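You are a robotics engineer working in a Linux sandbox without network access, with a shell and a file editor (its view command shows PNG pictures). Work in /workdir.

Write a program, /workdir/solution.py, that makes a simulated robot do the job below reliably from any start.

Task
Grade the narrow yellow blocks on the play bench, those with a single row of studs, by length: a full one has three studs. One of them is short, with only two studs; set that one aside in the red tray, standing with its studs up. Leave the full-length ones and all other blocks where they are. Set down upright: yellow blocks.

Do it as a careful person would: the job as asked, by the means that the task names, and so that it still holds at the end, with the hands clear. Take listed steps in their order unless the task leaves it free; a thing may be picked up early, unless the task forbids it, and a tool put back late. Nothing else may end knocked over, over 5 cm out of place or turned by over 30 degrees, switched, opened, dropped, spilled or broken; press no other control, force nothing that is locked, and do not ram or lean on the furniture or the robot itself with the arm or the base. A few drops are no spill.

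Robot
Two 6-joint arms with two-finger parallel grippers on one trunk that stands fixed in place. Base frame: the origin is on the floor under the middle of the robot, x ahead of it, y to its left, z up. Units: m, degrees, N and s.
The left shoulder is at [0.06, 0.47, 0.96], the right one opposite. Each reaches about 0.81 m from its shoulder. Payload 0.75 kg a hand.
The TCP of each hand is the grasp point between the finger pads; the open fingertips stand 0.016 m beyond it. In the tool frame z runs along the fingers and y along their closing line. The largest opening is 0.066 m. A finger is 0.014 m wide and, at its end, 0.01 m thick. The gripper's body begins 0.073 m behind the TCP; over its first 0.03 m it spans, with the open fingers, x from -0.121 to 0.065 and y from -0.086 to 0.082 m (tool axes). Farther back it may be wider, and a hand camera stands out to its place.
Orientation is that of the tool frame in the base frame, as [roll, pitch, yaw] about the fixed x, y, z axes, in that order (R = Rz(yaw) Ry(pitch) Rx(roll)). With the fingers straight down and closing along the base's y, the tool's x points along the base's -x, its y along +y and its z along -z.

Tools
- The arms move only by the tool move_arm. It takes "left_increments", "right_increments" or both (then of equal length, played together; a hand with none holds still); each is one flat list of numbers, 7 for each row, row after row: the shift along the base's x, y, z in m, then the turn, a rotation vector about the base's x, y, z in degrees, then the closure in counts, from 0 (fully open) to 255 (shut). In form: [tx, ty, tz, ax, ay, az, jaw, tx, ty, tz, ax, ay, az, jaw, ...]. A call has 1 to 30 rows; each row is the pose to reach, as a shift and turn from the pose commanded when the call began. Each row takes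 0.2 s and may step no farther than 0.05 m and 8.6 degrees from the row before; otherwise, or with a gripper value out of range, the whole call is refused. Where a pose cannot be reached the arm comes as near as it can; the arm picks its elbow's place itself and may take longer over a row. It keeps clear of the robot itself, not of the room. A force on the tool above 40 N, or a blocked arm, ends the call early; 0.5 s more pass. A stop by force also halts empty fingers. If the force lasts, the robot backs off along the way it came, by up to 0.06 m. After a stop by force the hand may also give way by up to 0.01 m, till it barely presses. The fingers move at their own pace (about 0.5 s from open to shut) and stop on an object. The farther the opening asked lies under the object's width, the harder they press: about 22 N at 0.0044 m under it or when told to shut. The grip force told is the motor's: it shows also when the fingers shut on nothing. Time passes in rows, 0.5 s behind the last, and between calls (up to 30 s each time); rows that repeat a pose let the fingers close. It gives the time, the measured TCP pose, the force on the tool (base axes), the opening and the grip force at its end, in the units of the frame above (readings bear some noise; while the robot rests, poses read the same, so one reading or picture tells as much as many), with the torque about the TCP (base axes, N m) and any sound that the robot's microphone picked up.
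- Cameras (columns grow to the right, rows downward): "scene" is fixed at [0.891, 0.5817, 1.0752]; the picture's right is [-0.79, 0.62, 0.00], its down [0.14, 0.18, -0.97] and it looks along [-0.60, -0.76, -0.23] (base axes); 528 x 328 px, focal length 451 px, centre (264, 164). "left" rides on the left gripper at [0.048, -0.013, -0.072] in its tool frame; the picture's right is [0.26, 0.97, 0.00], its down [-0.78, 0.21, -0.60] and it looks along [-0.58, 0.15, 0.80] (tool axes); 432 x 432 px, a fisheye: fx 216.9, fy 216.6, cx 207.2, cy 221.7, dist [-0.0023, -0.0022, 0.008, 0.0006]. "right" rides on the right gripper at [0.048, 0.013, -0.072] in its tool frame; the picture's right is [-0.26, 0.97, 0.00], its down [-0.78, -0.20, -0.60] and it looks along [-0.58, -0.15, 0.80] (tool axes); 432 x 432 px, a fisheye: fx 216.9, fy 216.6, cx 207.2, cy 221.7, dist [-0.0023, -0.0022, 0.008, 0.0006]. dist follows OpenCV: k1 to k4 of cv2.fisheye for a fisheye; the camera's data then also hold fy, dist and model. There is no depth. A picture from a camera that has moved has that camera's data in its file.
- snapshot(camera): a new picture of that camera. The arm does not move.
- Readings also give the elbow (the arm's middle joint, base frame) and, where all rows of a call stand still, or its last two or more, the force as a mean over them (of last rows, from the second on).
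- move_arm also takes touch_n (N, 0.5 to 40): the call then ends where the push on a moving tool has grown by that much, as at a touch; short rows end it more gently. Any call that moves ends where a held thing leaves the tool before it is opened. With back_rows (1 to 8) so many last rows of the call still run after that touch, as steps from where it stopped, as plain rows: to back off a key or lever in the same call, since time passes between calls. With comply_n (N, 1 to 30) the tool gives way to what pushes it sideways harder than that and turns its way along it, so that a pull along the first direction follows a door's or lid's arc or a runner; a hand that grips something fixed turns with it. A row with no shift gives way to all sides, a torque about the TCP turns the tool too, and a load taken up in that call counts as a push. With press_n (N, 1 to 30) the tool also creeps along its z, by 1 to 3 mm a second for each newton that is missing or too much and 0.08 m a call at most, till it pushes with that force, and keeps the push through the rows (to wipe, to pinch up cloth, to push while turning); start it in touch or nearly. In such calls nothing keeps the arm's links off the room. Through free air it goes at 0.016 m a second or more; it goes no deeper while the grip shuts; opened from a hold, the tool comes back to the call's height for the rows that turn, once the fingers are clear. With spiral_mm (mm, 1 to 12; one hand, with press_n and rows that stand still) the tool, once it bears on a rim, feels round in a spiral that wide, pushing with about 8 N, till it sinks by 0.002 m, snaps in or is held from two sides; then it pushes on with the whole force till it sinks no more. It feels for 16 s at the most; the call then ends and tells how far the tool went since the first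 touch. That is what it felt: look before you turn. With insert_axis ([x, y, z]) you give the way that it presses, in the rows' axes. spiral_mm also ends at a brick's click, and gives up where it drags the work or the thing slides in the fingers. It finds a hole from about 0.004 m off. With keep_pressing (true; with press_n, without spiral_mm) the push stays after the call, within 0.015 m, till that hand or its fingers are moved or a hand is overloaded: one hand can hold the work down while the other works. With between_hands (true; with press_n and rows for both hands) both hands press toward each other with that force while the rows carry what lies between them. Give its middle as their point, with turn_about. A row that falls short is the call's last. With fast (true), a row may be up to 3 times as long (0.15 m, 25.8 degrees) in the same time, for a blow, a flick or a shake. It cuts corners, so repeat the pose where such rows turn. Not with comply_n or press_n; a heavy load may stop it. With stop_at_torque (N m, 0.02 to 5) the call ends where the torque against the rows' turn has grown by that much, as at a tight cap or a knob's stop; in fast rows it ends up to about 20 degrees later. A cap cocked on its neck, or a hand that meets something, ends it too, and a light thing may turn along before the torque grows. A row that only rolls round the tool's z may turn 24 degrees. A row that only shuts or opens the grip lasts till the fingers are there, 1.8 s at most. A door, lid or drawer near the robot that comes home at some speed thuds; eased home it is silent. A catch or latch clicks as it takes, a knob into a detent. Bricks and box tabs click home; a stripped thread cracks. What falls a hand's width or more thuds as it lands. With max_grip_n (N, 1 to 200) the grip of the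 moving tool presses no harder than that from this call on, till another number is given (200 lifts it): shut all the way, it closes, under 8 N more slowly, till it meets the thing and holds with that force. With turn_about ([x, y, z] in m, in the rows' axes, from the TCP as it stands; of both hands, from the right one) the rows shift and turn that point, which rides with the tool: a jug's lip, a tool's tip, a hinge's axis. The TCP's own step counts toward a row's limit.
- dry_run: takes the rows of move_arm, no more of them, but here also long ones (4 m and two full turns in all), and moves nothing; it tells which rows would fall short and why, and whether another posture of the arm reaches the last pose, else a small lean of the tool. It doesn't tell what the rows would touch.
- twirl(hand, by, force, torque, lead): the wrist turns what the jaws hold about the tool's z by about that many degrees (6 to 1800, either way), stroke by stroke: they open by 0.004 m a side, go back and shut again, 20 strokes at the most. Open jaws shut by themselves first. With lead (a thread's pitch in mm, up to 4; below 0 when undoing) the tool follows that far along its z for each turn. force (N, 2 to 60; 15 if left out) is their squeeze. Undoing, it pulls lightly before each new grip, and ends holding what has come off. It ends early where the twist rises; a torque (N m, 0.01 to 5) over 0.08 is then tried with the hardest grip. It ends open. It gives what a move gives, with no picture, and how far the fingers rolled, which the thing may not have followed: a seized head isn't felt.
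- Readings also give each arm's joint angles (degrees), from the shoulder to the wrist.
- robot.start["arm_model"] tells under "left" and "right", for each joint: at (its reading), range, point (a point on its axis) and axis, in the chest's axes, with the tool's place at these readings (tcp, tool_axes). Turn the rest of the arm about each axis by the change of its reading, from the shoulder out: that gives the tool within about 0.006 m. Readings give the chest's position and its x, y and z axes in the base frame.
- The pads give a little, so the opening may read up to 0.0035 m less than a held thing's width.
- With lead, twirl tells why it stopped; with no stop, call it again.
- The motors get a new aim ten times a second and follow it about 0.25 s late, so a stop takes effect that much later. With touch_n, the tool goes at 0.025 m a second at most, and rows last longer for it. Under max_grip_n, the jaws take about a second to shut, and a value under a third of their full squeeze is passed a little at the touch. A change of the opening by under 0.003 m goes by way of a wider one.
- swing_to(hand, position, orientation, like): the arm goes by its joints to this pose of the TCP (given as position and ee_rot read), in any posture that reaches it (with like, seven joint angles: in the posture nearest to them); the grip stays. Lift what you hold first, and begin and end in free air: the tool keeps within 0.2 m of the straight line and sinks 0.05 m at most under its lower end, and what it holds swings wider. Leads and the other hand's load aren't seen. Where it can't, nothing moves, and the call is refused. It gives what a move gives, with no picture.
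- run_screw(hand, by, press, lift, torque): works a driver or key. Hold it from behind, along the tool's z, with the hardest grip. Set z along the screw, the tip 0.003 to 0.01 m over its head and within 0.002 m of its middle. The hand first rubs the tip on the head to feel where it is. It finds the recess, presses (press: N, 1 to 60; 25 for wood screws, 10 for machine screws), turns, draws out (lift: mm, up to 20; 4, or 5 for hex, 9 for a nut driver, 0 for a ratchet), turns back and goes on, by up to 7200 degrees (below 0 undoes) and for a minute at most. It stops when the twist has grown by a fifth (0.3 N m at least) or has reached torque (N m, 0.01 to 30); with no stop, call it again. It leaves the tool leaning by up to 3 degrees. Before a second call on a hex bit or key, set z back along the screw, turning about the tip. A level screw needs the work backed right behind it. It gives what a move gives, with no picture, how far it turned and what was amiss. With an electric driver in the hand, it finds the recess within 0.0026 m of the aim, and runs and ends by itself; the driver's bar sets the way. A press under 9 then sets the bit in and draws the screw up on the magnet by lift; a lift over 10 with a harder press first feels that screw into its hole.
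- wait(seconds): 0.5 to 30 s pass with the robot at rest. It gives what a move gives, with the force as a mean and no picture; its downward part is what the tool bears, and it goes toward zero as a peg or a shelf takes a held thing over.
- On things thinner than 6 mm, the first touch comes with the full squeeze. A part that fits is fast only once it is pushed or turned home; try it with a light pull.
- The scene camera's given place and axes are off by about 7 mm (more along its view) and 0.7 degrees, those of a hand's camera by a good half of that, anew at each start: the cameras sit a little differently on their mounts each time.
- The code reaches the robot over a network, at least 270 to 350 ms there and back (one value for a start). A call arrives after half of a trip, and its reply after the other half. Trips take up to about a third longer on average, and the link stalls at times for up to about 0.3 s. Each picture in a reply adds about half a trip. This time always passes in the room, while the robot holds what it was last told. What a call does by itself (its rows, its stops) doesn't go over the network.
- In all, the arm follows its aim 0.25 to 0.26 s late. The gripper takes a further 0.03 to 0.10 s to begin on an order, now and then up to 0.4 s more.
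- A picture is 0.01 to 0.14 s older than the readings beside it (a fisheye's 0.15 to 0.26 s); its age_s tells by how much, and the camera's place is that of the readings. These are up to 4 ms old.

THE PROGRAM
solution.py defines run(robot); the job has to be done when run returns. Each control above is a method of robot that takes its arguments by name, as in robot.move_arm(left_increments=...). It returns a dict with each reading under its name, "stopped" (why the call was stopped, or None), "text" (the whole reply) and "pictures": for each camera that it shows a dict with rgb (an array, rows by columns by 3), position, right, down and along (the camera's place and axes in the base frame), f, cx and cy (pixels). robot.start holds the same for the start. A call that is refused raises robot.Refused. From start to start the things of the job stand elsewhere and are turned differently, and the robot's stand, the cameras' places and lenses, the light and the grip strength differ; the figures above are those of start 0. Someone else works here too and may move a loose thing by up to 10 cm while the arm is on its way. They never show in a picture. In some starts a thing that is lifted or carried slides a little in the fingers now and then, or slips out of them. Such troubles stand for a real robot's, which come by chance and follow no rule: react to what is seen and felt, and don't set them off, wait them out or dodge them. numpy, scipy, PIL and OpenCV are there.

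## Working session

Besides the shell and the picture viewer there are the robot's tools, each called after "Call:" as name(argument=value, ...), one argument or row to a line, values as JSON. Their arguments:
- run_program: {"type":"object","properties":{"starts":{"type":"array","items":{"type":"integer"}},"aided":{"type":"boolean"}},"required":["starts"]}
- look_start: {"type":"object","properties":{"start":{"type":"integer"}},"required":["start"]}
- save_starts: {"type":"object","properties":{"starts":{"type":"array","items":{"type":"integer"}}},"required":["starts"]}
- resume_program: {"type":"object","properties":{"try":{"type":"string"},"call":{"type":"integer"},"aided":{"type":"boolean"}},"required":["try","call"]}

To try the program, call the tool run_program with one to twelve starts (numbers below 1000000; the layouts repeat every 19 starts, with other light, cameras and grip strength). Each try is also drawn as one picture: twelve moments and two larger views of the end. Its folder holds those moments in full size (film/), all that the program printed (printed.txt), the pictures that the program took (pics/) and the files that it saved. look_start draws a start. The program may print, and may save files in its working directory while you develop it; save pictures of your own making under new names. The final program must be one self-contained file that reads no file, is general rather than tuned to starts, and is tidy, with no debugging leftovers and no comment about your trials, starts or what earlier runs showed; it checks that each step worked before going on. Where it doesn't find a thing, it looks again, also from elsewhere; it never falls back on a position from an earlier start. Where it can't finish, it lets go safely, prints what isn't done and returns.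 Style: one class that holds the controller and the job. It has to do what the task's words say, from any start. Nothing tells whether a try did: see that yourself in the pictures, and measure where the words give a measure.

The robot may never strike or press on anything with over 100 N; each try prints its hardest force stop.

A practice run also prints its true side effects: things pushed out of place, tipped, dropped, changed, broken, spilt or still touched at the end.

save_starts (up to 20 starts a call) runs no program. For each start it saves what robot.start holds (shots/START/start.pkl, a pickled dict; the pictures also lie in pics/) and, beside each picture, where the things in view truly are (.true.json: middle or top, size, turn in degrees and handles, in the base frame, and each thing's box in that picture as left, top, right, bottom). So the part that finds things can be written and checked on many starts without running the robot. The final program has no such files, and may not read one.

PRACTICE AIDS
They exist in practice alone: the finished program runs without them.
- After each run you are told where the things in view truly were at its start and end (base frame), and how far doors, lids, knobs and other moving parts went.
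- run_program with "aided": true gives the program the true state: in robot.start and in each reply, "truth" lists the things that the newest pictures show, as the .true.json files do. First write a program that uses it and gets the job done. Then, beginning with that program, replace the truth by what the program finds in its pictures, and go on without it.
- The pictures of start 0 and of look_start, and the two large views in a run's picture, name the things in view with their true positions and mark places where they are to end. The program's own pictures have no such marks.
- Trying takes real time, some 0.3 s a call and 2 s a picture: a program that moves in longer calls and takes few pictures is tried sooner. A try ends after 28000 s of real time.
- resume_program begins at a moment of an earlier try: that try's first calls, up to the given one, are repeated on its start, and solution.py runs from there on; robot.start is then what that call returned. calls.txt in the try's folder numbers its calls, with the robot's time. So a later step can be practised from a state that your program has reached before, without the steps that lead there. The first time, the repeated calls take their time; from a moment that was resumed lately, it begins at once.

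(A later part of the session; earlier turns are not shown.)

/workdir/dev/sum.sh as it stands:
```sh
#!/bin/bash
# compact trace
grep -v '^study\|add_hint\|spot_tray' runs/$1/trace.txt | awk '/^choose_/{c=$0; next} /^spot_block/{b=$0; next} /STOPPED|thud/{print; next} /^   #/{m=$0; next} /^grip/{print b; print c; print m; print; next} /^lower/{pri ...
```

Call:
run_program(
  starts=[1023,1026,1042,1045,1061,1064,1075,1080],
  aided=true,
)

```text
start 1023: the program ran to its end; ended at 120 s after 43 calls; force stops 0; side effects: none; picture: runs/020_start1023/film.png
truly, at the start (base frame, m): two-stud block middle [0.432, -0.108, 0.789], turned -62.0 degrees; tray red top [0.386, 0.146, 0.764], turned 142.0 degrees; sorting tray middle [0.386, 0.146, 0.785], turned 142.0 degrees; three-stud block middle [0.455, -0.29, 0.789], turned -90.0 degrees; eight-stud block middle [0.635, -0.157, 0.789], turned -102.0 degrees; three-stud block middle [0.426, -0.46, 0.776], turned -90.0 degrees; square block middle [0.627, -0.291, 0.789], turned -53.0 degrees; square block middle [0.641, -0.024, 0.789], turned -42.0 degrees; sorting tray middle [0.655, 0.19, 0.785], turned -91.0 degrees
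truly, at the end (base frame, m): two-stud block middle [0.389, 0.126, 0.793], turned -124.0 degrees; tray red top [0.387, 0.148, 0.764], turned 142.0 degrees; three-stud block middle [0.426, -0.46, 0.776], turned -90.0 degrees; three-stud block middle [0.455, -0.29, 0.789], turned -90.0 degrees; sorting tray middle [0.387, 0.148, 0.785], turned 142.0 degrees; square block middle [0.632, -0.516, 0.789], turned -42.0 degrees
Done: the short yellow block stands upright in the red tray.
calls 43 looks 6 clock 119.6 picks ['True'] lowers ['True'] stops 0

start 1026: the program ran to its end; ended at 227 s after 92 calls; force stops 0; side effects: none; picture: runs/020_start1026/film.png
truly, at the start (base frame, m): two-stud block middle [0.53, -0.188, 0.789], turned -113.0 degrees; tray red top [0.562, 0.138, 0.764], turned 165.0 degrees; sorting tray middle [0.562, 0.138, 0.785], turned 165.0 degrees; three-stud block middle [0.605, -0.34, 0.789], turned -90.0 degrees
truly, at the end (base frame, m): two-stud block middle [0.542, 0.148, 0.793], turned 168.0 degrees; tray red top [0.562, 0.138, 0.764], turned 165.0 degrees; three-stud block middle [0.576, -0.51, 0.776], turned -90.0 degrees; three-stud block middle [0.605, -0.34, 0.789], turned -90.0 degrees
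truly, parts that move: left bench drawer slides from 0 (shut) to 360 (open) mm: 0 at the start, 0 to 0 on the way, 0 at the end; middle bench drawer slides from 0 (shut) to 360 (open) mm: 0 at the start, 0 to 0 on the way, 0 at the end
Done: the short yellow block stands upright in the red tray.
calls 92 looks 15 clock 226.6 picks ['True', 'True'] lowers ['True', 'True'] stops 0

start 1042: the program ran to its end; ended at 217 s after 80 calls; force stops 0; side effects: none; picture: runs/020_start1042/film.png
truly, at the start (base frame, m): two-stud block middle [0.432, -0.108, 0.789], turned -62.0 degrees; tray red top [0.386, 0.146, 0.764], turned 142.0 degrees; sorting tray middle [0.386, 0.146, 0.785], turned 142.0 degrees; three-stud block middle [0.455, -0.29, 0.789], turned -90.0 degrees; sorting tray middle [0.655, 0.19, 0.785], turned -91.0 degrees; eight-stud block middle [0.635, -0.157, 0.789], turned -102.0 degrees; square block middle [0.627, -0.291, 0.789], turned -53.0 degrees; three-stud block middle [0.426, -0.46, 0.776], turned -90.0 degrees; square block middle [0.641, -0.024, 0.789], turned -42.0 degrees
truly, at the end (base frame, m): two-stud block middle [0.388, 0.146, 0.793], turned -45.0 degrees; tray red top [0.386, 0.146, 0.764], turned 142.0 degrees; three-stud block middle [0.426, -0.46, 0.776], turned -90.0 degrees; three-stud block middle [0.455, -0.29, 0.789], turned -90.0 degrees; sorting tray middle [0.386, 0.146, 0.785], turned 142.0 degrees
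Done: the short yellow block stands upright in the red tray.
calls 80 looks 13 clock 216.4 picks ['True', 'True'] lowers ['True', 'True'] stops 0

start 1045: the program ran to its end; ended at 304 s after 130 calls; force stops 0; side effects: none; picture: runs/020_start1045/film.png
truly, at the start (base frame, m): two-stud block middle [0.53, -0.188, 0.789], turned -113.0 degrees; tray red top [0.562, 0.138, 0.764], turned 165.0 degrees; sorting tray middle [0.562, 0.138, 0.785], turned 165.0 degrees
truly, at the end (base frame, m): two-stud block middle [0.543, 0.143, 0.793], turned 167.0 degrees; tray red top [0.562, 0.138, 0.764], turned 165.0 degrees; three-stud block middle [0.576, -0.51, 0.776], turned -90.0 degrees; three-stud block middle [0.605, -0.34, 0.789], turned -90.0 degrees
truly, parts that move: middle bench drawer slides from 0 (shut) to 360 (open) mm: 0 at the start, 0 to 0 on the way, 0 at the end; left bench drawer slides from 0 (shut) to 360 (open) mm: 0 at the start, 0 to 0 on the way, 0 at the end
Done: the short yellow block stands upright in the red tray.
calls 130 looks 20 clock 303.6 picks ['True', 'True', 'True'] lowers ['True', 'True', 'True'] stops 0

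start 1061: the program ran to its end; ended at 135 s after 49 calls; force stops 0; side effects: none; picture: runs/020_start1061/film.png
truly, at the start (base frame, m): two-stud block middle [0.432, -0.108, 0.789], turned -62.0 degrees; tray red top [0.386, 0.146, 0.764], turned 142.0 degrees; sorting tray middle [0.386, 0.146, 0.785], turned 142.0 degrees; three-stud block middle [0.455, -0.29, 0.789], turned -90.0 degrees; eight-stud block middle [0.635, -0.157, 0.789], turned -102.0 degrees; square block middle [0.641, -0.024, 0.789], turned -42.0 degrees; square block middle [0.627, -0.291, 0.789], turned -53.0 degrees; sorting tray middle [0.655, 0.19, 0.785], turned -91.0 degrees; three-stud block middle [0.426, -0.46, 0.776], turned -90.0 degrees
truly, at the end (base frame, m): two-stud block middle [0.388, 0.124, 0.793], turned -123.0 degrees; tray red top [0.387, 0.147, 0.764], turned 142.0 degrees; three-stud block middle [0.426, -0.46, 0.776], turned -90.0 degrees; three-stud block middle [0.455, -0.29, 0.789], turned -90.0 degrees; sorting tray middle [0.387, 0.147, 0.785], turned 142.0 degrees; square block middle [0.632, -0.516, 0.789], turned -42.0 degrees
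Done: the short yellow block stands upright in the red tray.
calls 49 looks 7 clock 134.9 picks ['True'] lowers ['True'] stops 0

start 1064: the program ran to its end; ended at 181 s after 83 calls; force stops 0; side effects: none; picture: runs/020_start1064/film.png
truly, at the start (base frame, m): two-stud block middle [0.53, -0.188, 0.789], turned -113.0 degrees; tray red top [0.562, 0.138, 0.764], turned 165.0 degrees; three-stud block middle [0.605, -0.34, 0.789], turned -90.0 degrees; sorting tray middle [0.562, 0.138, 0.785], turned 165.0 degrees
truly, at the end (base frame, m): two-stud block middle [0.568, 0.137, 0.793], turned -101.0 degrees; tray red top [0.562, 0.138, 0.764], turned 165.0 degrees; three-stud block middle [0.576, -0.51, 0.776], turned -90.0 degrees; three-stud block middle [0.605, -0.34, 0.789], turned -90.0 degrees
truly, parts that move: middle bench drawer slides from 0 (shut) to 360 (open) mm: 0 at the start, 0 to 0 on the way, 0 at the end; left bench drawer slides from 0 (shut) to 360 (open) mm: 0 at the start, 0 to 0 on the way, 0 at the end
Done: the short yellow block stands upright in the red tray.
calls 83 looks 11 clock 180.5 picks ['True', 'True'] lowers ['True', 'True'] stops 0

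start 1075: the program ran to its end; ended at 138 s after 51 calls; force stops 0; side effects: none; picture: runs/020_start1075/film.png
truly, at the start (base frame, m): two-stud block middle [0.524, -0.016, 0.789], turned 11.0 degrees; tray red top [0.435, 0.122, 0.764], turned -92.0 degrees; sorting tray middle [0.435, 0.122, 0.785], turned -92.0 degrees; three-stud block middle [0.505, -0.24, 0.789], turned -90.0 degrees; eight-stud block middle [0.685, -0.107, 0.789], turned -102.0 degrees; three-stud block middle [0.476, -0.41, 0.776], turned -90.0 degrees; square block middle [0.691, 0.026, 0.789], turned -42.0 degrees; square block middle [0.677, -0.241, 0.789], turned -53.0 degrees
truly, at the end (base frame, m): two-stud block middle [0.431, 0.095, 0.793], turned 89.0 degrees; tray red top [0.435, 0.124, 0.764], turned -92.0 degrees; three-stud block middle [0.476, -0.41, 0.776], turned -90.0 degrees; three-stud block middle [0.505, -0.24, 0.789], turned -90.0 degrees
truly, parts that move: left bench drawer slides from 0 (shut) to 360 (open) mm: 0 at the start, 0 to 0 on the way, 0 at the end; middle bench drawer slides from 0 (shut) to 360 (open) mm: 0 at the start, 0 to 0 on the way, 0 at the end
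Done: the short yellow block stands upright in the red tray.
calls 51 looks 9 clock 137.9 picks ['True'] lowers ['True'] stops 0

start 1080: the program ran to its end; ended at 113 s after 42 calls; force stops 0; side effects: none; picture: runs/020_start1080/film.png
truly, at the start (base frame, m): two-stud block middle [0.432, -0.108, 0.789], turned -61.0 degrees; tray red top [0.386, 0.146, 0.764], turned 142.0 degrees; sorting tray middle [0.386, 0.146, 0.785], turned 142.0 degrees; three-stud block middle [0.455, -0.29, 0.789], turned -90.0 degrees; sorting tray middle [0.655, 0.19, 0.785], turned -91.0 degrees; square block middle [0.641, -0.024, 0.789], turned -42.0 degrees; left bench drawer middle [0.523, 0.145, 0.632], slid to 0.0 (shut 0.0, open 0.36)
truly, at the end (base frame, m): two-stud block middle [0.398, 0.154, 0.793], turned -135.0 degrees; tray red top [0.386, 0.145, 0.764], turned 142.0 degrees; three-stud block middle [0.426, -0.46, 0.776], turned -90.0 degrees; sorting tray middle [0.386, 0.145, 0.785], turned 142.0 degrees
truly, parts that move: left bench drawer slides from 0 (shut) to 360 (open) mm: 0 at the start, 0 to 0 on the way, 0 at the end; middle bench drawer slides from 0 (shut) to 360 (open) mm: 0 at the start, 0 to 0 on the way, 0 at the end
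Done: the short yellow block stands upright in the red tray.
calls 42 looks 6 clock 113.3 picks ['True'] lowers ['True'] stops 0
```

```bash
cd /workdir; for s in 1023 1045 1075; do echo "=== $s"; bash dev/sum.sh 020_start$s; done; grep -v '^study\|add_hint' runs/020_start1023/trace.txt | tail -32 | cut -c1-150
```

```text
=== 1023
spot_block upright [432 -111 760] yaw 121 c9 o0.97 f1.00 b0.98 s59 lean[0.8 1.8] ERR[-0 -3] 3 tilt 0 (2.5s)
search == True (3.5s)
spot_block upright [428 -107 756] yaw 122 c16 o0.98 f1.00 b1.00 s98 lean[0.2 0.9] ERR[-4 1] 4 tilt 0 (1.6s)
choose_grasp hand=right needs=block cost=2.0[0 0 27] [428 -107 783] tilt 30 roll -0 yaw 122 gap 25 (1.8s)
   #16 mv r rows 4 t=59.7 [428 -106 783] cmd [0 0 0] F [-0.9 -1.8 4.4] w 0.0322  
grip == True 
watch_hold [-1 0 40] tilt 2 ERR [-0 4 -1] true tilt 1 
watch_hold [-0 0 39] tilt 5 ERR [-1 4 -2] true tilt 6 
choose_stand hand=right rest=upright needs=tray cost=2.3 [385 131 812] tilt 32 roll 0 yaw 60 gap 27 
   #35 mv r rows 1 t=95.7 [387 130 804] cmd [0 0 7] F [-0.1 -0.1 4.7] w 0.0319  
lower == True 
spot_block upright [389 129 767] yaw 57 c17 o0.97 f0.98 b1.00 s62 lean[1.2 1.0] ERR[0 3] 1 tilt 0 (2.1s)
search == True (3.8s)
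=== 1045
spot_block upright [531 -191 760] yaw 68 c7 o0.98 f1.00 b1.00 s59 lean[-0.1 -0.2] ERR[1 -3] 1 tilt 0 
search == True (6.8s)
spot_block upright [531 -187 758] yaw 68 c25 o0.98 f0.99 b1.00 s93 lean[0.9 0.3] ERR[1 1] 1 tilt 0 
choose_grasp hand=right needs=block cost=8.4[0 0 27] [531 -187 785] tilt 23 roll -0 yaw 68 gap 19 (1.5s)
   #18 mv r rows 4 t=67.2 [531 -185 786] cmd [0 0 0] F [-11.8 -6.8 3.5] w 0.0324  
grip == True 
watch_hold [1 0 28] tilt 2 ERR [3 -1 -1] true tilt 1 
watch_hold [1 0 27] tilt 4 ERR [3 -1 -1] true tilt 5 
choose_stand hand=right rest=upright needs=None cost=10.8 [521 -50 785] tilt 24 roll 2 yaw -14 gap 26 
   #34 mv r rows 1 t=98.2 [522 -50 787] cmd [0 0 9] F [6.9 8.1 6.2] w 0.0324  
lower == True 
spot_block upright [518 -48 759] yaw 166 c12 o0.97 f1.00 b1.00 s62 lean[1.1 0.7] ERR[-0 1] 0 tilt 0 
search == True (1.9s)
spot_block upright [509 -140 759] yaw 174 c6 o0.98 f1.00 b1.00 s61 lean[0.2 -0.5] ERR[1 0] 2 tilt 0 
search == True (1.5s)
spot_block upright [511 -141 759] yaw 174 c21 o0.98 f0.99 b0.99 s99 lean[0.5 0.4] ERR[3 -1] 2 tilt 0 
choose_grasp hand=right needs=block cost=7.8[0 0 27] [511 -141 786] tilt 30 roll 0 yaw -6 gap 25 
   #61 mv r rows 4 t=168.8 [509 -142 784] cmd [0 0 0] F [4.8 4.7 5.4] w 0.0323  
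grip == True 
watch_hold [2 -0 25] tilt 4 ERR [3 -1 -1] true tilt 1 
watch_hold [3 -1 25] tilt 3 ERR [3 -1 -1] true tilt 4 
choose_stand hand=right rest=upright needs=None cost=8.2 [498 -29 784] tilt 28 roll 1 yaw -14 gap 23 
   #77 mv r rows 1 t=196.2 [499 -30 785] cmd [0 0 7] F [0.5 1.2 5.9] w 0.0323  
lower == True 
spot_block upright [502 -28 758] yaw 166 c11 o0.97 f1.00 b1.00 s58 lean[0.2 -0.4] ERR[4 2] 1 tilt 0 
search == True (2.2s)
spot_block upright [498 -35 763] yaw 163 c22 o0.98 f0.99 b1.00 s99 lean[-0.6 2.2] ERR[-0 -5] -2 tilt 0 (1.8s)
choose_grasp hand=left needs=block cost=4.5[0 0 27] [498 -35 790] tilt 32 roll -1 yaw -18 gap 24 
   #100 mv l rows 4 t=248.6 [498 -34 789] cmd [0 0 0] F [-5.2 8.2 4.6] w 0.0320  
grip == True 
watch_hold [-0 1 26] tilt 1 ERR [1 -4 3] true tilt 2 
watch_hold [0 1 26] tilt 1 ERR [1 -4 2] true tilt 2 
watch_hold [-0 2 26] tilt 1 ERR [1 -4 2] true tilt 1 
choose_stand hand=left rest=upright needs=tray cost=3.0 [541 137 797] tilt 30 roll -0 yaw -15 gap 16 
   #124 mv l rows 1 t=288.9 [543 135 792] cmd [0 0 9] F [1.2 0.4 5.2] w 0.0320  
lower == True 
spot_block upright [540 141 762] yaw 165 c32 o0.95 f0.99 b1.00 s54 lean[0.7 3.5] ERR[-3 -2] -2 tilt 0 
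search == True (1.8s)
=== 1075
spot_block upright [525 -15 758] yaw 9 c9 o0.98 f1.00 b1.00 s57 lean[1.2 1.8] ERR[1 1] -2 tilt 0 (2.4s)
search == True (4.3s)
spot_block upright [450 -42 759] yaw 10 c6 o0.98 f1.00 b1.00 s62 lean[-0.1 0.5] ERR[0 0] -1 tilt 0 
search == True (2.1s)
spot_block upright [451 -39 759] yaw 10 c28 o0.98 f0.99 b1.00 s99 lean[-0.2 -1.0] ERR[1 3] -1 tilt 0 (2.8s)
choose_grasp hand=right needs=block cost=4.6[0 0 27] [451 -39 786] tilt 30 roll 0 yaw 10 gap 16 
   #25 mv r rows 4 t=78.8 [451 -39 784] cmd [0 0 0] F [-1.4 -1.1 5.9] w 0.0323  
grip == True 
watch_hold [-0 0 27] tilt 4 ERR [-3 4 -7] true tilt 5 
watch_hold [-1 2 24] tilt 7 ERR [-1 4 -5] true tilt 7 
choose_stand hand=right rest=upright needs=tray cost=7.0 [428 95 789] tilt 33 roll -3 yaw 88 gap 14 
   #43 mv r rows 1 t=114.2 [428 97 787] cmd [0 0 7] F [-6.0 -8.2 3.5] w 0.0323  
lower == True 
spot_block upright [429 96 767] yaw 83 c20 o0.97 f0.99 b1.00 s63 lean[0.6 0.8] ERR[-2 1] -6 tilt 0 
search == True (2.3s)
watch_hold [-1 0 40] tilt 2 ERR [-0 4 -1] true tilt 1 
spot_tray upright [375 147 763] yaw 144 c110 o0.92 f0.94 b0.56 s154 lean[0.8 2.8] ERR[-11 1] 2 tilt None 
choose_stand hand=right rest=upright needs=tray cost=2.8 [385 131 813] tilt 32 roll 0 yaw 60 gap 27 
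   #20 mv r rows 9 t=73.6 [383 132 890] cmd [34 63 -29] F [-14.8 -26.1 -1.7] w 0.0319  
   #21 mv r rows 2 t=74.9 [385 132 894] cmd [2 -0 9] F [-6.1 -10.9 0.4] w 0.0319  
watch_hold [-0 0 39] tilt 5 ERR [-1 4 -2] true tilt 6 
spot_tray upright [383 151 763] yaw 144 c113 o0.98 f1.00 b0.32 s213 lean[1.7 1.1] ERR[-3 5] 2 tilt None 
choose_stand hand=right rest=upright needs=tray cost=2.3 [385 131 812] tilt 32 roll 0 yaw 60 gap 27 
   #23 mv r rows 8 t=80.3 [386 130 838] cmd [0 -1 -62] F [-8.9 -18.2 4.1] w 0.0319  
   #24 mv r rows 2 t=81.6 [385 129 834] cmd [-2 -3 -9] F [4.3 7.6 5.4] w 0.0319  
   #25 mv r rows 2 t=82.9 [386 129 830] cmd [-0 -0 -4] F [1.2 3.0 5.4] w 0.0319  
   #26 mv r rows 2 t=84.2 [386 130 826] cmd [-0 -0 -4] F [3.0 5.5 6.0] w 0.0319  
   #27 mv r rows 2 t=85.4 [386 129 824] cmd [-0 -0 -4] F [3.0 6.1 5.4] w 0.0319  
   #28 mv r rows 2 t=86.7 [386 129 819] cmd [-0 -0 -4] F [4.3 7.0 5.6] w 0.0319  
   #29 mv r rows 2 t=88.0 [385 128 815] cmd [-0 -0 -4] F [3.4 6.8 5.6] w 0.0319  
   #30 mv r rows 2 t=89.3 [385 128 810] cmd [-0 -0 -4] F [1.1 1.7 5.9] w 0.0319  
   #31 mv r rows 2 t=90.6 [385 128 806] cmd [-0 -0 -4] F [0.7 -1.4 4.6] w 0.0319  
   #32 mv r rows 2 t=92.0 [386 128 804] cmd [-0 -0 -4] F [-1.3 -0.8 6.0] w 0.0319  
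   #33 mv r rows 2 t=93.3 [386 129 804] cmd [-0 -0 -4] F [3.9 7.4 8.3] w 0.0319  
   #34 mv r rows 2 t=94.6 [387 130 804] cmd [-0 -0 -4] F [3.2 7.9 10.5] w 0.0319  
   #35 mv r rows 1 t=95.7 [387 130 804] cmd [0 0 7] F [-0.1 -0.1 4.7] w 0.0319  
lower == True 
   #36 mv r rows 4 t=97.6 [386 128 801] cmd [0 0 0] F [-1.1 -3.5 3.0] w 0.0599  
   #37 mv r rows 6 t=99.7 [387 128 863] cmd [2 6 98] F [-1.7 -5.3 -8.0] w 0.0599  
   #38 mv r rows 2 t=101.0 [386 128 874] cmd [-2 -3 5] F [17.9 31.5 -1.8] w 0.0599  
   #39 mv r rows 22 t=106.3 [281 -446 1086] cmd [-107 -578 184] F [0.4 2.6 -9.7] w 0.0599  
   #40 mv r rows 3 t=107.8 [281 -450 1059] cmd [1 -4 -37] F [1.1 2.0 5.6] w 0.0599  
   #41 mv l rows 14 t=111.5 [388 132 898] cmd [115 -323 -166] F [-11.5 13.7 -1.6] w 0.0660  
spot_tray upright [389 150 766] yaw 141 c10 o0.99 f1.00 b0.75 s207 lean[1.3 -0.8] ERR[2 2] -1 tilt None 
spot_block upright [389 129 767] yaw 57 c17 o0.97 f0.98 b1.00 s62 lean[1.2 1.0] ERR[0 3] 1 tilt 0 (2.1s)
search == True (3.8s)
   #43 mv l rows 14 t=119.6 [283 447 1068] cmd [-109 319 173] F [2.8 -1.3 -7.2] w 0.0660  
```

View /workdir/runs/020_start1023/film.png

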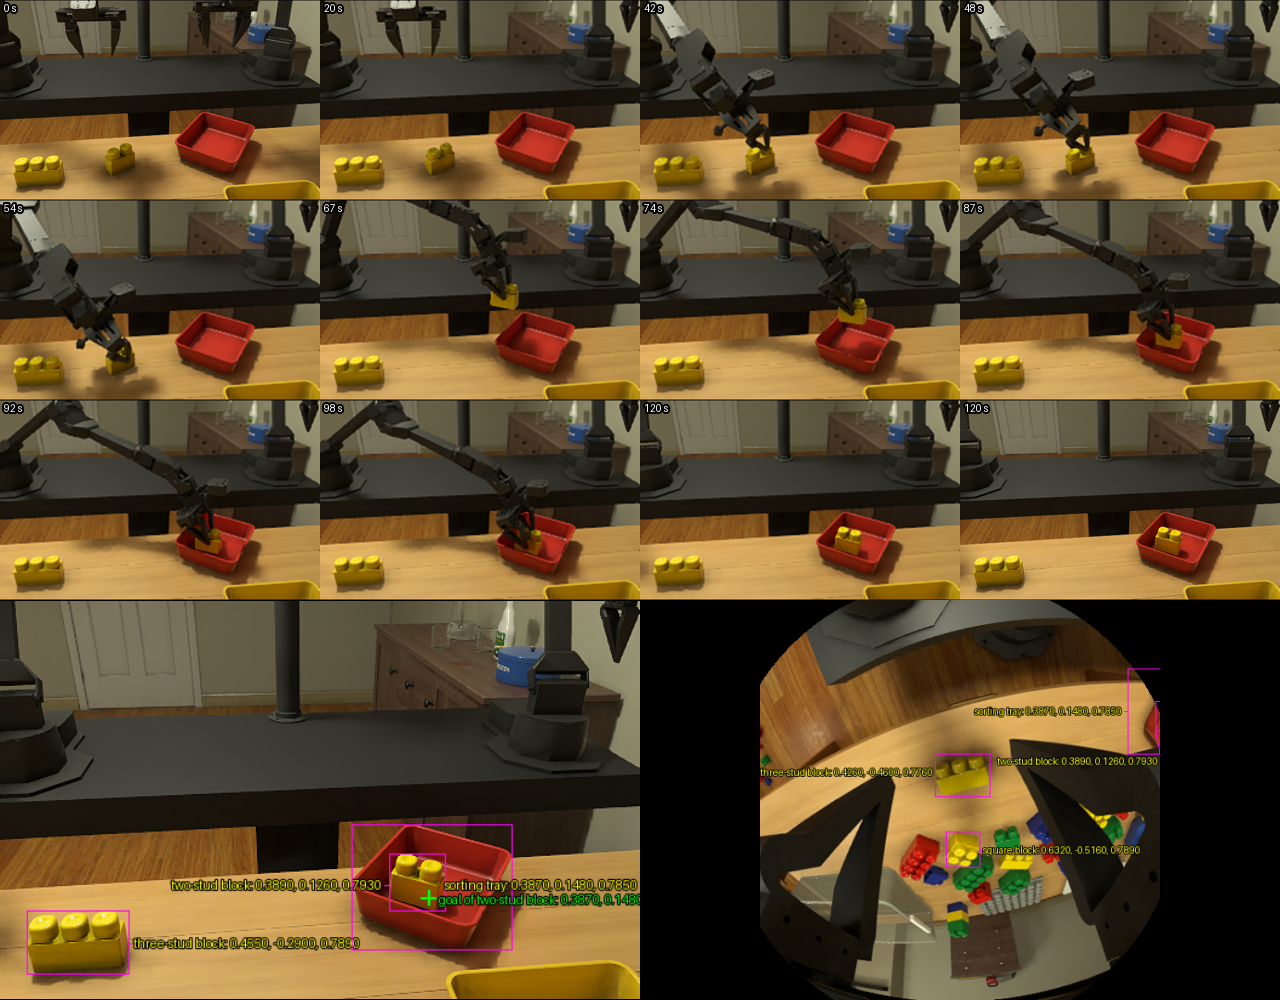

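Call:
run_program(
  starts=[1103,1104,1105,1106,1107,1108,1109,1110,1111,1112,1114,1115],
  aided=true,
)

```text
start 1103: the program ran to its end; ended at 105 s after 42 calls; force stops 0; side effects: none; picture: runs/021_start1103/film.png
truly, at the start (base frame, m): two-stud block middle [0.334, -0.119, 0.789], turned 106.0 degrees; tray red top [0.342, 0.138, 0.764], turned -53.0 degrees; three-stud block middle [0.355, -0.29, 0.789], turned -90.0 degrees; eight-stud block middle [0.535, -0.157, 0.789], turned -102.0 degrees; sorting tray middle [0.342, 0.138, 0.785], turned -53.0 degrees; square block middle [0.527, -0.291, 0.789], turned -53.0 degrees; square block middle [0.541, -0.024, 0.789], turned -42.0 degrees; sorting tray middle [0.555, 0.19, 0.785], turned -91.0 degrees; three-stud block middle [0.65, -0.162, 0.789], turned -127.0 degrees; two-stud block middle [0.647, -0.264, 0.789], turned -90.0 degrees; two-stud block middle [0.543, -0.395, 0.776], turned -92.0 degrees; square block middle [0.649, -0.032, 0.789], turned -70.0 degrees; three-stud block middle [0.326, -0.46, 0.776], turned -90.0 degrees; three-stud block middle [0.649, -0.375, 0.776], turned -118.0 degrees; square block middle [0.532, -0.516, 0.789], turned -42.0 degrees; eight-stud block middle [0.763, -0.15, 0.789], turned -63.0 degrees
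truly, at the end (base frame, m): two-stud block middle [0.346, 0.139, 0.793], turned 78.0 degrees; tray red top [0.342, 0.137, 0.764], turned -53.0 degrees; three-stud block middle [0.326, -0.46, 0.776], turned -90.0 degrees; three-stud block middle [0.355, -0.29, 0.789], turned -90.0 degrees; square block middle [0.532, -0.516, 0.789], turned -42.0 degrees; two-stud block middle [0.543, -0.395, 0.776], turned -92.0 degrees; square block middle [0.527, -0.291, 0.789], turned -53.0 degrees; eight-stud block middle [0.533, -0.64, 0.789], turned -47.0 degrees; sorting tray middle [0.342, 0.137, 0.785], turned -53.0 degrees
Done: the short yellow block stands upright in the red tray.
calls 42 looks 6 clock 104.4 picks ['True'] lowers ['True'] stops 0

start 1104: the program ran to its end; ended at 105 s after 41 calls; force stops 0; side effects: none; picture: runs/021_start1104/film.png
truly, at the start (base frame, m): two-stud block middle [0.573, -0.26, 0.789], turned 78.0 degrees; tray red top [0.433, 0.063, 0.764], turned -170.0 degrees; sorting tray middle [0.433, 0.063, 0.785], turned -170.0 degrees; sorting tray middle [0.705, 0.04, 0.785], turned -91.0 degrees; three-stud block middle [0.505, -0.44, 0.789], turned -90.0 degrees; left bench drawer middle [0.573, -0.005, 0.632], slid to 0.0 (shut 0.0, open 0.36)
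truly, at the end (base frame, m): two-stud block middle [0.418, 0.055, 0.793], turned 60.0 degrees; tray red top [0.435, 0.065, 0.764], turned -170.0 degrees; three-stud block middle [0.505, -0.44, 0.789], turned -90.0 degrees; three-stud block middle [0.476, -0.61, 0.776], turned -90.0 degrees
truly, parts that move: left bench drawer slides from 0 (shut) to 360 (open) mm: 0 at the start, 0 to 0 on the way, 0 at the end; middle bench drawer slides from 0 (shut) to 360 (open) mm: 0 at the start, 0 to 0 on the way, 0 at the end
Done: the short yellow block stands upright in the red tray.
calls 41 looks 6 clock 104.5 picks ['True'] lowers ['True'] stops 0

start 1105: the program ran to its end; ended at 190 s after 79 calls; force stops 0; side effects: none; picture: runs/021_start1105/film.png
truly, at the start (base frame, m): two-stud block middle [0.422, -0.089, 0.789], turned -108.0 degrees; tray red top [0.476, 0.199, 0.764], turned 43.0 degrees; sorting tray middle [0.476, 0.199, 0.785], turned 43.0 degrees; sorting tray middle [0.705, 0.19, 0.785], turned -91.0 degrees; three-stud block middle [0.505, -0.29, 0.789], turned -90.0 degrees; left bench drawer middle [0.573, 0.145, 0.632], slid to 0.0 (shut 0.0, open 0.36)
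truly, at the end (base frame, m): two-stud block middle [0.477, 0.2, 0.793], turned -15.0 degrees; tray red top [0.476, 0.199, 0.764], turned 43.0 degrees; three-stud block middle [0.476, -0.46, 0.776], turned -90.0 degrees; three-stud block middle [0.505, -0.29, 0.789], turned -90.0 degrees; sorting tray middle [0.476, 0.199, 0.785], turned 43.0 degrees
truly, parts that move: left bench drawer slides from 0 (shut) to 360 (open) mm: 0 at the start, 0 to 0 on the way, 0 at the end; middle bench drawer slides from 0 (shut) to 360 (open) mm: 0 at the start, 0 to 0 on the way, 0 at the end
Done: the short yellow block stands upright in the red tray.
calls 79 looks 11 clock 189.6 picks ['True', 'True'] lowers ['True', 'True'] stops 0

start 1106: the program ran to its end; ended at 112 s after 46 calls; force stops 0; side effects: none; picture: runs/021_start1106/film.png
truly, at the start (base frame, m): two-stud block middle [0.333, -0.105, 0.789], turned -117.0 degrees; tray red top [0.378, 0.142, 0.764], turned -79.0 degrees; sorting tray middle [0.378, 0.142, 0.785], turned -79.0 degrees; three-stud block middle [0.405, -0.34, 0.789], turned -90.0 degrees; sorting tray middle [0.605, 0.14, 0.785], turned -91.0 degrees; square block middle [0.591, -0.074, 0.789], turned -42.0 degrees; eight-stud block middle [0.585, -0.207, 0.789], turned -102.0 degrees
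truly, at the end (base frame, m): two-stud block middle [0.382, 0.14, 0.793], turned -150.0 degrees; tray red top [0.378, 0.141, 0.764], turned -79.0 degrees; three-stud block middle [0.376, -0.51, 0.776], turned -90.0 degrees; three-stud block middle [0.405, -0.34, 0.789], turned -90.0 degrees; square block middle [0.577, -0.341, 0.789], turned -53.0 degrees; square block middle [0.582, -0.566, 0.789], turned -42.0 degrees; two-stud block middle [0.593, -0.445, 0.776], turned -92.0 degrees; sorting tray middle [0.378, 0.141, 0.785], turned -79.0 degrees
Done: the short yellow block stands upright in the red tray.
calls 46 looks 6 clock 112.0 picks ['True'] lowers ['True'] stops 0

start 1107: the program ran to its end; ended at 218 s after 90 calls; force stops 0; side effects: none; picture: runs/021_start1107/film.png
truly, at the start (base frame, m): two-stud block middle [0.47, -0.125, 0.789], turned -75.0 degrees; tray red top [0.427, 0.182, 0.764], turned 49.0 degrees; sorting tray middle [0.427, 0.182, 0.785], turned 49.0 degrees; three-stud block middle [0.455, -0.29, 0.789], turned -90.0 degrees; eight-stud block middle [0.635, -0.157, 0.789], turned -102.0 degrees; square block middle [0.641, -0.024, 0.789], turned -42.0 degrees; square block middle [0.627, -0.291, 0.789], turned -53.0 degrees; sorting tray middle [0.655, 0.19, 0.785], turned -91.0 degrees; three-stud block middle [0.426, -0.46, 0.776], turned -90.0 degrees
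truly, at the end (base frame, m): two-stud block middle [0.427, 0.182, 0.793], turned -68.0 degrees; tray red top [0.427, 0.182, 0.764], turned 49.0 degrees; three-stud block middle [0.426, -0.46, 0.776], turned -90.0 degrees; three-stud block middle [0.455, -0.29, 0.789], turned -90.0 degrees; sorting tray middle [0.427, 0.182, 0.785], turned 49.0 degrees; square block middle [0.632, -0.516, 0.789], turned -42.0 degrees
Done: the short yellow block stands upright in the red tray.
calls 90 looks 14 clock 218.2 picks ['True', 'True'] lowers ['True', 'True'] stops 0

start 1108: the program ran to its end; ended at 210 s after 84 calls; force stops 0; side effects: none; picture: runs/021_start1108/film.png
truly, at the start (base frame, m): two-stud block middle [0.404, -0.152, 0.789], turned 31.0 degrees; tray red top [0.386, 0.146, 0.764], turned -145.0 degrees; sorting tray middle [0.386, 0.146, 0.785], turned -145.0 degrees; three-stud block middle [0.455, -0.34, 0.789], turned -90.0 degrees; square block middle [0.641, -0.074, 0.789], turned -42.0 degrees; eight-stud block middle [0.635, -0.207, 0.789], turned -102.0 degrees; sorting tray middle [0.655, 0.14, 0.785], turned -91.0 degrees; square block middle [0.627, -0.341, 0.789], turned -53.0 degrees; left bench drawer middle [0.523, 0.095, 0.632], slid to 0.0 (shut 0.0, open 0.36)
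truly, at the end (base frame, m): two-stud block middle [0.386, 0.145, 0.793], turned -41.0 degrees; tray red top [0.386, 0.146, 0.764], turned -145.0 degrees; three-stud block middle [0.426, -0.51, 0.776], turned -90.0 degrees; three-stud block middle [0.455, -0.34, 0.789], turned -90.0 degrees; sorting tray middle [0.386, 0.146, 0.785], turned -145.0 degrees
truly, parts that move: left bench drawer slides from 0 (shut) to 360 (open) mm: 0 at the start, 0 to 0 on the way, 0 at the end
Done: the short yellow block stands upright in the red tray.
calls 84 looks 16 clock 209.5 picks ['True', 'True'] lowers ['True', 'True'] stops 0

start 1109: the program ran to its end; ended at 198 s after 84 calls; force stops 0; side effects: none; picture: runs/021_start1109/film.png
truly, at the start (base frame, m): two-stud block middle [0.396, -0.117, 0.789], turned 7.0 degrees; tray red top [0.463, 0.196, 0.764], turned -89.0 degrees; sorting tray middle [0.463, 0.196, 0.785], turned -89.0 degrees; three-stud block middle [0.455, -0.29, 0.789], turned -90.0 degrees; sorting tray middle [0.655, 0.19, 0.785], turned -91.0 degrees
truly, at the end (base frame, m): two-stud block middle [0.465, 0.196, 0.793], turned -70.0 degrees; tray red top [0.463, 0.196, 0.764], turned -89.0 degrees; three-stud block middle [0.426, -0.46, 0.776], turned -90.0 degrees; three-stud block middle [0.455, -0.29, 0.789], turned -90.0 degrees; sorting tray middle [0.463, 0.196, 0.785], turned -89.0 degrees
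truly, parts that move: left bench drawer slides from 0 (shut) to 360 (open) mm: 0 at the start, 0 to 0 on the way, 0 at the end; middle bench drawer slides from 0 (shut) to 360 (open) mm: 0 at the start, 0 to 0 on the way, 0 at the end
Done: the short yellow block stands upright in the red tray.
calls 84 looks 14 clock 198.3 picks ['True', 'True'] lowers ['True', 'True'] stops 0

start 1110: the program ran to its end; ended at 118 s after 44 calls; force stops 0; side effects: none; picture: runs/021_start1110/film.png
truly, at the start (base frame, m): two-stud block middle [0.48, -0.155, 0.789], turned 47.0 degrees; tray red top [0.404, 0.005, 0.764], turned 81.0 degrees; sorting tray middle [0.404, 0.005, 0.785], turned 81.0 degrees; three-stud block middle [0.455, -0.34, 0.789], turned -90.0 degrees; square block middle [0.641, -0.074, 0.789], turned -42.0 degrees; sorting tray middle [0.655, 0.14, 0.785], turned -91.0 degrees; three-stud block middle [0.426, -0.51, 0.776], turned -90.0 degrees; eight-stud block middle [0.635, -0.207, 0.789], turned -102.0 degrees; square block middle [0.627, -0.341, 0.789], turned -53.0 degrees
truly, at the end (base frame, m): two-stud block middle [0.4, -0.003, 0.793], turned 13.0 degrees; tray red top [0.404, 0.005, 0.764], turned 81.0 degrees; three-stud block middle [0.426, -0.51, 0.776], turned -90.0 degrees; three-stud block middle [0.455, -0.34, 0.789], turned -90.0 degrees; square block middle [0.627, -0.341, 0.789], turned -53.0 degrees
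Done: the short yellow block stands upright in the red tray.
calls 44 looks 8 clock 117.6 picks ['True'] lowers ['True'] stops 0

start 1111: the program ran to its end; ended at 108 s after 41 calls; force stops 0; side effects: none; picture: runs/021_start1111/film.png
truly, at the start (base frame, m): two-stud block middle [0.346, -0.14, 0.789], turned 170.0 degrees; tray red top [0.319, 0.072, 0.764], turned -102.0 degrees; sorting tray middle [0.319, 0.072, 0.785], turned -102.0 degrees; three-stud block middle [0.405, -0.29, 0.789], turned -90.0 degrees; sorting tray middle [0.605, 0.19, 0.785], turned -91.0 degrees; square block middle [0.591, -0.024, 0.789], turned -42.0 degrees; eight-stud block middle [0.585, -0.157, 0.789], turned -102.0 degrees; square block middle [0.577, -0.291, 0.789], turned -53.0 degrees; three-stud block middle [0.376, -0.46, 0.776], turned -90.0 degrees; two-stud block middle [0.593, -0.395, 0.776], turned -92.0 degrees; square block middle [0.699, -0.032, 0.789], turned -70.0 degrees; two-stud block middle [0.697, -0.265, 0.789], turned -90.0 degrees; three-stud block middle [0.7, -0.162, 0.789], turned -127.0 degrees; sorting tray middle [0.785, 0.19, 0.785], turned -89.0 degrees
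truly, at the end (base frame, m): two-stud block middle [0.316, 0.062, 0.793], turned -179.0 degrees; tray red top [0.319, 0.072, 0.764], turned -102.0 degrees; three-stud block middle [0.376, -0.46, 0.776], turned -90.0 degrees; three-stud block middle [0.405, -0.29, 0.789], turned -90.0 degrees; square block middle [0.582, -0.516, 0.789], turned -42.0 degrees; two-stud block middle [0.593, -0.395, 0.776], turned -92.0 degrees; square block middle [0.577, -0.291, 0.789], turned -53.0 degrees; eight-stud block middle [0.583, -0.64, 0.789], turned -47.0 degrees
Done: the short yellow block stands upright in the red tray.
calls 41 looks 6 clock 107.6 picks ['True'] lowers ['True'] stops 0

start 1112: the program ran to its end; ended at 107 s after 43 calls; force stops 0; side effects: none; picture: runs/021_start1112/film.png
truly, at the start (base frame, m): two-stud block middle [0.453, -0.063, 0.789], turned 84.0 degrees; tray red top [0.377, 0.106, 0.764], turned 72.0 degrees; three-stud block middle [0.455, -0.29, 0.789], turned -90.0 degrees; sorting tray middle [0.377, 0.106, 0.785], turned 72.0 degrees; eight-stud block middle [0.635, -0.157, 0.789], turned -102.0 degrees; square block middle [0.641, -0.024, 0.789], turned -42.0 degrees; square block middle [0.627, -0.291, 0.789], turned -53.0 degrees; three-stud block middle [0.426, -0.46, 0.776], turned -90.0 degrees
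truly, at the end (base frame, m): two-stud block middle [0.37, 0.096, 0.793], turned 72.0 degrees; tray red top [0.377, 0.106, 0.764], turned 72.0 degrees; three-stud block middle [0.426, -0.46, 0.776], turned -90.0 degrees; three-stud block middle [0.455, -0.29, 0.789], turned -90.0 degrees; square block middle [0.632, -0.516, 0.789], turned -42.0 degrees
Done: the short yellow block stands upright in the red tray.
calls 43 looks 6 clock 106.6 picks ['True'] lowers ['True'] stops 0

start 1114: the program ran to its end; ended at 110 s after 48 calls; force stops 0; side effects: none; picture: runs/021_start1114/film.png
truly, at the start (base frame, m): two-stud block middle [0.348, -0.051, 0.789], turned 66.0 degrees; tray red top [0.419, 0.195, 0.764], turned 28.0 degrees; three-stud block middle [0.455, -0.24, 0.789], turned -90.0 degrees; sorting tray middle [0.419, 0.195, 0.785], turned 28.0 degrees; eight-stud block middle [0.635, -0.107, 0.789], turned -102.0 degrees; square block middle [0.641, 0.026, 0.789], turned -42.0 degrees; square block middle [0.627, -0.241, 0.789], turned -53.0 degrees; three-stud block middle [0.426, -0.41, 0.776], turned -90.0 degrees; sorting tray middle [0.655, 0.24, 0.785], turned -91.0 degrees; two-stud block middle [0.643, -0.345, 0.776], turned -92.0 degrees; three-stud block middle [0.75, -0.112, 0.789], turned -127.0 degrees
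truly, at the end (base frame, m): two-stud block middle [0.42, 0.193, 0.793], turned 30.0 degrees; tray red top [0.419, 0.195, 0.764], turned 28.0 degrees; three-stud block middle [0.426, -0.41, 0.776], turned -90.0 degrees; three-stud block middle [0.455, -0.24, 0.789], turned -90.0 degrees; sorting tray middle [0.419, 0.195, 0.785], turned 28.0 degrees; square block middle [0.632, -0.466, 0.789], turned -42.0 degrees
Done: the short yellow block stands upright in the red tray.
calls 48 looks 7 clock 110.2 picks ['True'] lowers ['True'] stops 0

start 1115: the program ran to its end; ended at 123 s after 48 calls; force stops 0; side effects: none; picture: runs/021_start1115/film.png
truly, at the start (base frame, m): two-stud block middle [0.363, -0.105, 0.789], turned 120.0 degrees; tray red top [0.429, 0.135, 0.764], turned -63.0 degrees; sorting tray middle [0.429, 0.135, 0.785], turned -63.0 degrees; three-stud block middle [0.455, -0.34, 0.789], turned -90.0 degrees; eight-stud block middle [0.635, -0.207, 0.789], turned -102.0 degrees; square block middle [0.641, -0.074, 0.789], turned -42.0 degrees; square block middle [0.627, -0.341, 0.789], turned -53.0 degrees
truly, at the end (base frame, m): two-stud block middle [0.43, 0.136, 0.793], turned -178.0 degrees; tray red top [0.429, 0.135, 0.764], turned -63.0 degrees; three-stud block middle [0.426, -0.51, 0.776], turned -90.0 degrees; three-stud block middle [0.455, -0.34, 0.789], turned -90.0 degrees
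Done: the short yellow block stands upright in the red tray.
calls 48 looks 9 clock 122.4 picks ['True'] lowers ['True'] stops 0
```

```bash
cd /workdir; cat runs/02[01]*/trace.txt | grep '^watch_hold' | python -c "
import sys,re,numpy as np
R=[list(map(int,re.findall(r'-?\d+',l)))[:8] for l in sys.stdin if 'ERR' in l]
R=np.array(R); print(len(R),'max |err|',abs(R[:,4:7]).max(0),'max tilt err',abs(R[:,3]-R[:,7]).max(),'grasp z range',R[:,2].min(),R[:,2].max())"; grep -l 'FAILED\|thud' runs/02[01]*/trace.txt; grep -h 'FAILED\|thud' runs/02[01]*/trace.txt | cut -c1-150
(cat dev/main.py dev/hook.py dev/stage_hook.py; echo "SEED=1; KINDS=['dropbench','droptray']; GAPS=[.005,.009,.013]; RESTART=True") > solution.py; python -c "import solution"
```

```text
68 max |err| [6 8 8] max tilt err 21 grasp z range 24 45
runs/020_start1026/trace.txt
runs/020_start1061/trace.txt
move FAILED to [502 -13 873] 
move FAILED to [381 132 873] 
```

Call:
run_program(
  starts=[1,4,6,8,9,14],
  aided=true,
)

```text
start 1: the program ran to its end; ended at 1548 s after 271 calls; force stops 0; side effects: block yellowx2 tipped; picture: runs/022_start1/film.png
truly, at the start (base frame, m): two-stud block middle [0.334, -0.119, 0.789], turned 106.0 degrees; tray red top [0.342, 0.138, 0.764], turned -53.0 degrees; sorting tray middle [0.342, 0.138, 0.785], turned -53.0 degrees; three-stud block middle [0.355, -0.29, 0.789], turned -90.0 degrees; sorting tray middle [0.555, 0.19, 0.785], turned -91.0 degrees; eight-stud block middle [0.535, -0.157, 0.789], turned -102.0 degrees; square block middle [0.541, -0.024, 0.789], turned -42.0 degrees; square block middle [0.527, -0.291, 0.789], turned -53.0 degrees; square block middle [0.649, -0.032, 0.789], turned -70.0 degrees; three-stud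 block middle [0.65, -0.162, 0.789], turned -127.0 degrees; three-stud block middle [0.326, -0.46, 0.776], turned -90.0 degrees; two-stud block middle [0.647, -0.264, 0.789], turned -90.0 degrees; two-stud block middle [0.543, -0.395, 0.776], turned -92.0 degrees; sorting tray middle [0.735, 0.19, 0.785], turned -89.0 degrees
truly, at the end (base frame, m): two-stud block middle [0.282, -0.116, 0.776], turned 141.0 degrees; tray red top [0.342, 0.138, 0.764], turned -53.0 degrees; three-stud block middle [0.326, -0.46, 0.776], turned -90.0 degrees; three-stud block middle [0.355, -0.29, 0.789], turned -90.0 degrees; square block middle [0.532, -0.516, 0.789], turned -42.0 degrees; two-stud block middle [0.543, -0.395, 0.776], turned -92.0 degrees; square block middle [0.527, -0.291, 0.789], turned -53.0 degrees; eight-stud block middle [0.533, -0.64, 0.789], turned -47.0 degrees; sorting tray middle [0.342, 0.138, 0.785], turned -53.0 degrees
STAGED dropbench block [0.251, -0.161, 0.776] yaw 146.0 tilt 90
Not done: the short yellow block does not stand in the red tray; the job took too many looks.
calls 271 looks 111 clock 1547.8 picks ['True', 'True'] lowers ['True'] stops 0

start 4: the program ran to its end; ended at 746 s after 197 calls; force stops 0; side effects: block yellowx2 tipped; picture: runs/022_start4/film.png
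truly, at the start (base frame, m): two-stud block middle [0.333, -0.105, 0.789], turned -117.0 degrees; tray red top [0.378, 0.142, 0.764], turned -79.0 degrees; sorting tray middle [0.378, 0.142, 0.785], turned -79.0 degrees; three-stud block middle [0.405, -0.34, 0.789], turned -90.0 degrees; eight-stud block middle [0.585, -0.207, 0.789], turned -102.0 degrees; square block middle [0.591, -0.074, 0.789], turned -42.0 degrees; square block middle [0.577, -0.341, 0.789], turned -53.0 degrees; square block middle [0.699, -0.082, 0.789], turned -70.0 degrees
truly, at the end (base frame, m): two-stud block middle [0.467, 0.041, 0.789], turned 22.0 degrees; tray red top [0.371, 0.15, 0.764], turned -80.0 degrees; three-stud block middle [0.376, -0.51, 0.776], turned -90.0 degrees; three-stud block middle [0.405, -0.34, 0.789], turned -90.0 degrees; square block middle [0.577, -0.341, 0.789], turned -53.0 degrees; square block middle [0.582, -0.566, 0.789], turned -42.0 degrees; two-stud block middle [0.593, -0.445, 0.776], turned -92.0 degrees; sorting tray middle [0.371, 0.15, 0.785], turned -80.0 degrees
STAGED dropbench block [0.467, 0.042, 0.789] yaw 25.0 tilt 180
Not done: the short yellow block does not stand in the red tray; no safe way to take the block on was found.
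calls 197 looks 41 clock 745.9 picks ['True', 'False', 'False', 'False'] lowers [] stops 0

start 6: the program ran to its end; ended at 963 s after 260 calls; force stops 0; side effects: none; picture: runs/022_start6/film.png
truly, at the start (base frame, m): two-stud block middle [0.404, -0.152, 0.789], turned 31.0 degrees; tray red top [0.386, 0.146, 0.764], turned -144.0 degrees; sorting tray middle [0.386, 0.146, 0.785], turned -144.0 degrees; three-stud block middle [0.455, -0.34, 0.789], turned -90.0 degrees; sorting tray middle [0.655, 0.14, 0.785], turned -91.0 degrees; left bench drawer middle [0.523, 0.095, 0.632], slid to 0.0 (shut 0.0, open 0.36); square block middle [0.641, -0.074, 0.789], turned -42.0 degrees; eight-stud block middle [0.635, -0.207, 0.789], turned -102.0 degrees; square block middle [0.627, -0.341, 0.789], turned -53.0 degrees; three-stud block middle [0.426, -0.51, 0.776], turned -90.0 degrees
truly, at the end (base frame, m): two-stud block middle [0.384, 0.144, 0.793], turned -86.0 degrees; tray red top [0.384, 0.144, 0.764], turned -145.0 degrees; three-stud block middle [0.426, -0.51, 0.776], turned -90.0 degrees; three-stud block middle [0.455, -0.34, 0.789], turned -90.0 degrees; sorting tray middle [0.384, 0.144, 0.785], turned -145.0 degrees
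truly, parts that move: left bench drawer slides from 0 (shut) to 360 (open) mm: 0 at the start, 0 to 0 on the way, 0 at the end
STAGED droptray block [0.365, 0.094, 0.793] yaw -179.0 tilt 180
Done: the short yellow block stands upright in the red tray.
calls 260 looks 39 clock 962.6 picks ['True', 'True', 'True', 'True', 'True', 'True', 'True'] lowers ['True', 'True', 'True', 'True', 'True'] stops 0

start 8: the program ran to its end; ended at 733 s after 188 calls; force stops 0; side effects: block yellowx2 tipped; block yellowx2 on the floor; block yellowx2 was dropped, not set down; picture: runs/022_start8/film.png
truly, at the start (base frame, m): two-stud block middle [0.48, -0.155, 0.789], turned 47.0 degrees; tray red top [0.404, 0.005, 0.764], turned 81.0 degrees; three-stud block middle [0.455, -0.34, 0.789], turned -90.0 degrees; sorting tray middle [0.404, 0.005, 0.785], turned 81.0 degrees; three-stud block middle [0.426, -0.51, 0.776], turned -90.0 degrees; square block middle [0.627, -0.341, 0.789], turned -53.0 degrees; eight-stud block middle [0.635, -0.207, 0.789], turned -102.0 degrees; two-stud block middle [0.643, -0.445, 0.776], turned -92.0 degrees; square block middle [0.641, -0.074, 0.789], turned -42.0 degrees; sorting tray middle [0.655, 0.14, 0.785], turned -91.0 degrees; square block middle [0.632, -0.566, 0.789], turned -42.0 degrees; two-stud block middle [0.747, -0.314, 0.789], turned -90.0 degrees; left bench drawer middle [0.523, 0.095, 0.632], slid to 0.0 (shut 0.0, open 0.36); three-stud block middle [0.75, -0.212, 0.789], turned -127.0 degrees; three-stud block middle [0.749, -0.425, 0.776], turned -118.0 degrees
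truly, at the end (base frame, m): two-stud block middle [0.17, -0.273, 0.016], turned -132.0 degrees; tray red top [0.404, 0.005, 0.764], turned 81.0 degrees; three-stud block middle [0.426, -0.51, 0.776], turned -90.0 degrees; three-stud block middle [0.455, -0.34, 0.789], turned -90.0 degrees
truly, parts that move: left bench drawer slides from 0 (shut) to 360 (open) mm: 0 at the start, 0 to 0 on the way, 0 at the end; middle bench drawer slides from 0 (shut) to 360 (open) mm: 0 at the start, 0 to 0 on the way, 0 at the end
STAGED dropbench block [0.328, -0.197, 0.776] yaw -121.0 tilt 90
Not done: the short yellow block does not stand in the red tray; the block was not found.
calls 188 looks 54 clock 732.3 picks ['False', 'True', 'True'] lowers [] stops 1

start 9: the program ran to its end; ended at 170 s after 62 calls; force stops 0; side effects: none; picture: runs/022_start9/film.png
truly, at the start (base frame, m): two-stud block middle [0.346, -0.14, 0.789], turned 170.0 degrees; tray red top [0.319, 0.072, 0.764], turned -102.0 degrees; sorting tray middle [0.319, 0.072, 0.785], turned -102.0 degrees; three-stud block middle [0.405, -0.29, 0.789], turned -90.0 degrees; square block middle [0.591, -0.024, 0.789], turned -42.0 degrees; sorting tray middle [0.605, 0.19, 0.785], turned -91.0 degrees; eight-stud block middle [0.585, -0.157, 0.789], turned -102.0 degrees
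truly, at the end (base frame, m): two-stud block middle [0.314, 0.071, 0.793], turned 160.0 degrees; tray red top [0.319, 0.072, 0.764], turned -102.0 degrees; three-stud block middle [0.376, -0.46, 0.776], turned -90.0 degrees; three-stud block middle [0.405, -0.29, 0.789], turned -90.0 degrees; square block middle [0.582, -0.516, 0.789], turned -42.0 degrees; two-stud block middle [0.593, -0.395, 0.776], turned -92.0 degrees; square block middle [0.577, -0.291, 0.789], turned -53.0 degrees
STAGED droptray block [0.311, 0.044, 0.793] yaw 169.0 tilt 0
Done: the short yellow block stands upright in the red tray.
calls 62 looks 6 clock 170.0 picks ['True', 'True'] lowers ['True'] stops 0

start 14: the program ran to its end; ended at 527 s after 138 calls; force stops 0; side effects: block yellowx2 tipped; block yellowx2 on the floor; block yellowx2 was dropped, not set down; picture: runs/022_start14/film.png
truly, at the start (base frame, m): two-stud block middle [0.449, -0.109, 0.789], turned -110.0 degrees; tray red top [0.433, 0.128, 0.764], turned 166.0 degrees; sorting tray middle [0.433, 0.128, 0.785], turned 166.0 degrees; three-stud block middle [0.505, -0.34, 0.789], turned -90.0 degrees; sorting tray middle [0.705, 0.14, 0.785], turned -91.0 degrees
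truly, at the end (base frame, m): two-stud block middle [0.395, 0.001, 0.016], turned -41.0 degrees; tray red top [0.433, 0.128, 0.764], turned 166.0 degrees; three-stud block middle [0.476, -0.51, 0.776], turned -90.0 degrees; three-stud block middle [0.505, -0.34, 0.789], turned -90.0 degrees
truly, parts that move: left bench drawer slides from 0 (shut) to 360 (open) mm: 0 at the start, 0 to 0 on the way, 0 at the end; middle bench drawer slides from 0 (shut) to 360 (open) mm: 0 at the start, 0 to 0 on the way, 0 at the end
STAGED dropbench block [0.395, 0.001, 0.016] yaw -41.0 tilt 90
Not done: the short yellow block does not stand in the red tray; the block was not found.
calls 138 looks 44 clock 527.0 picks ['True'] lowers [] stops 0
```

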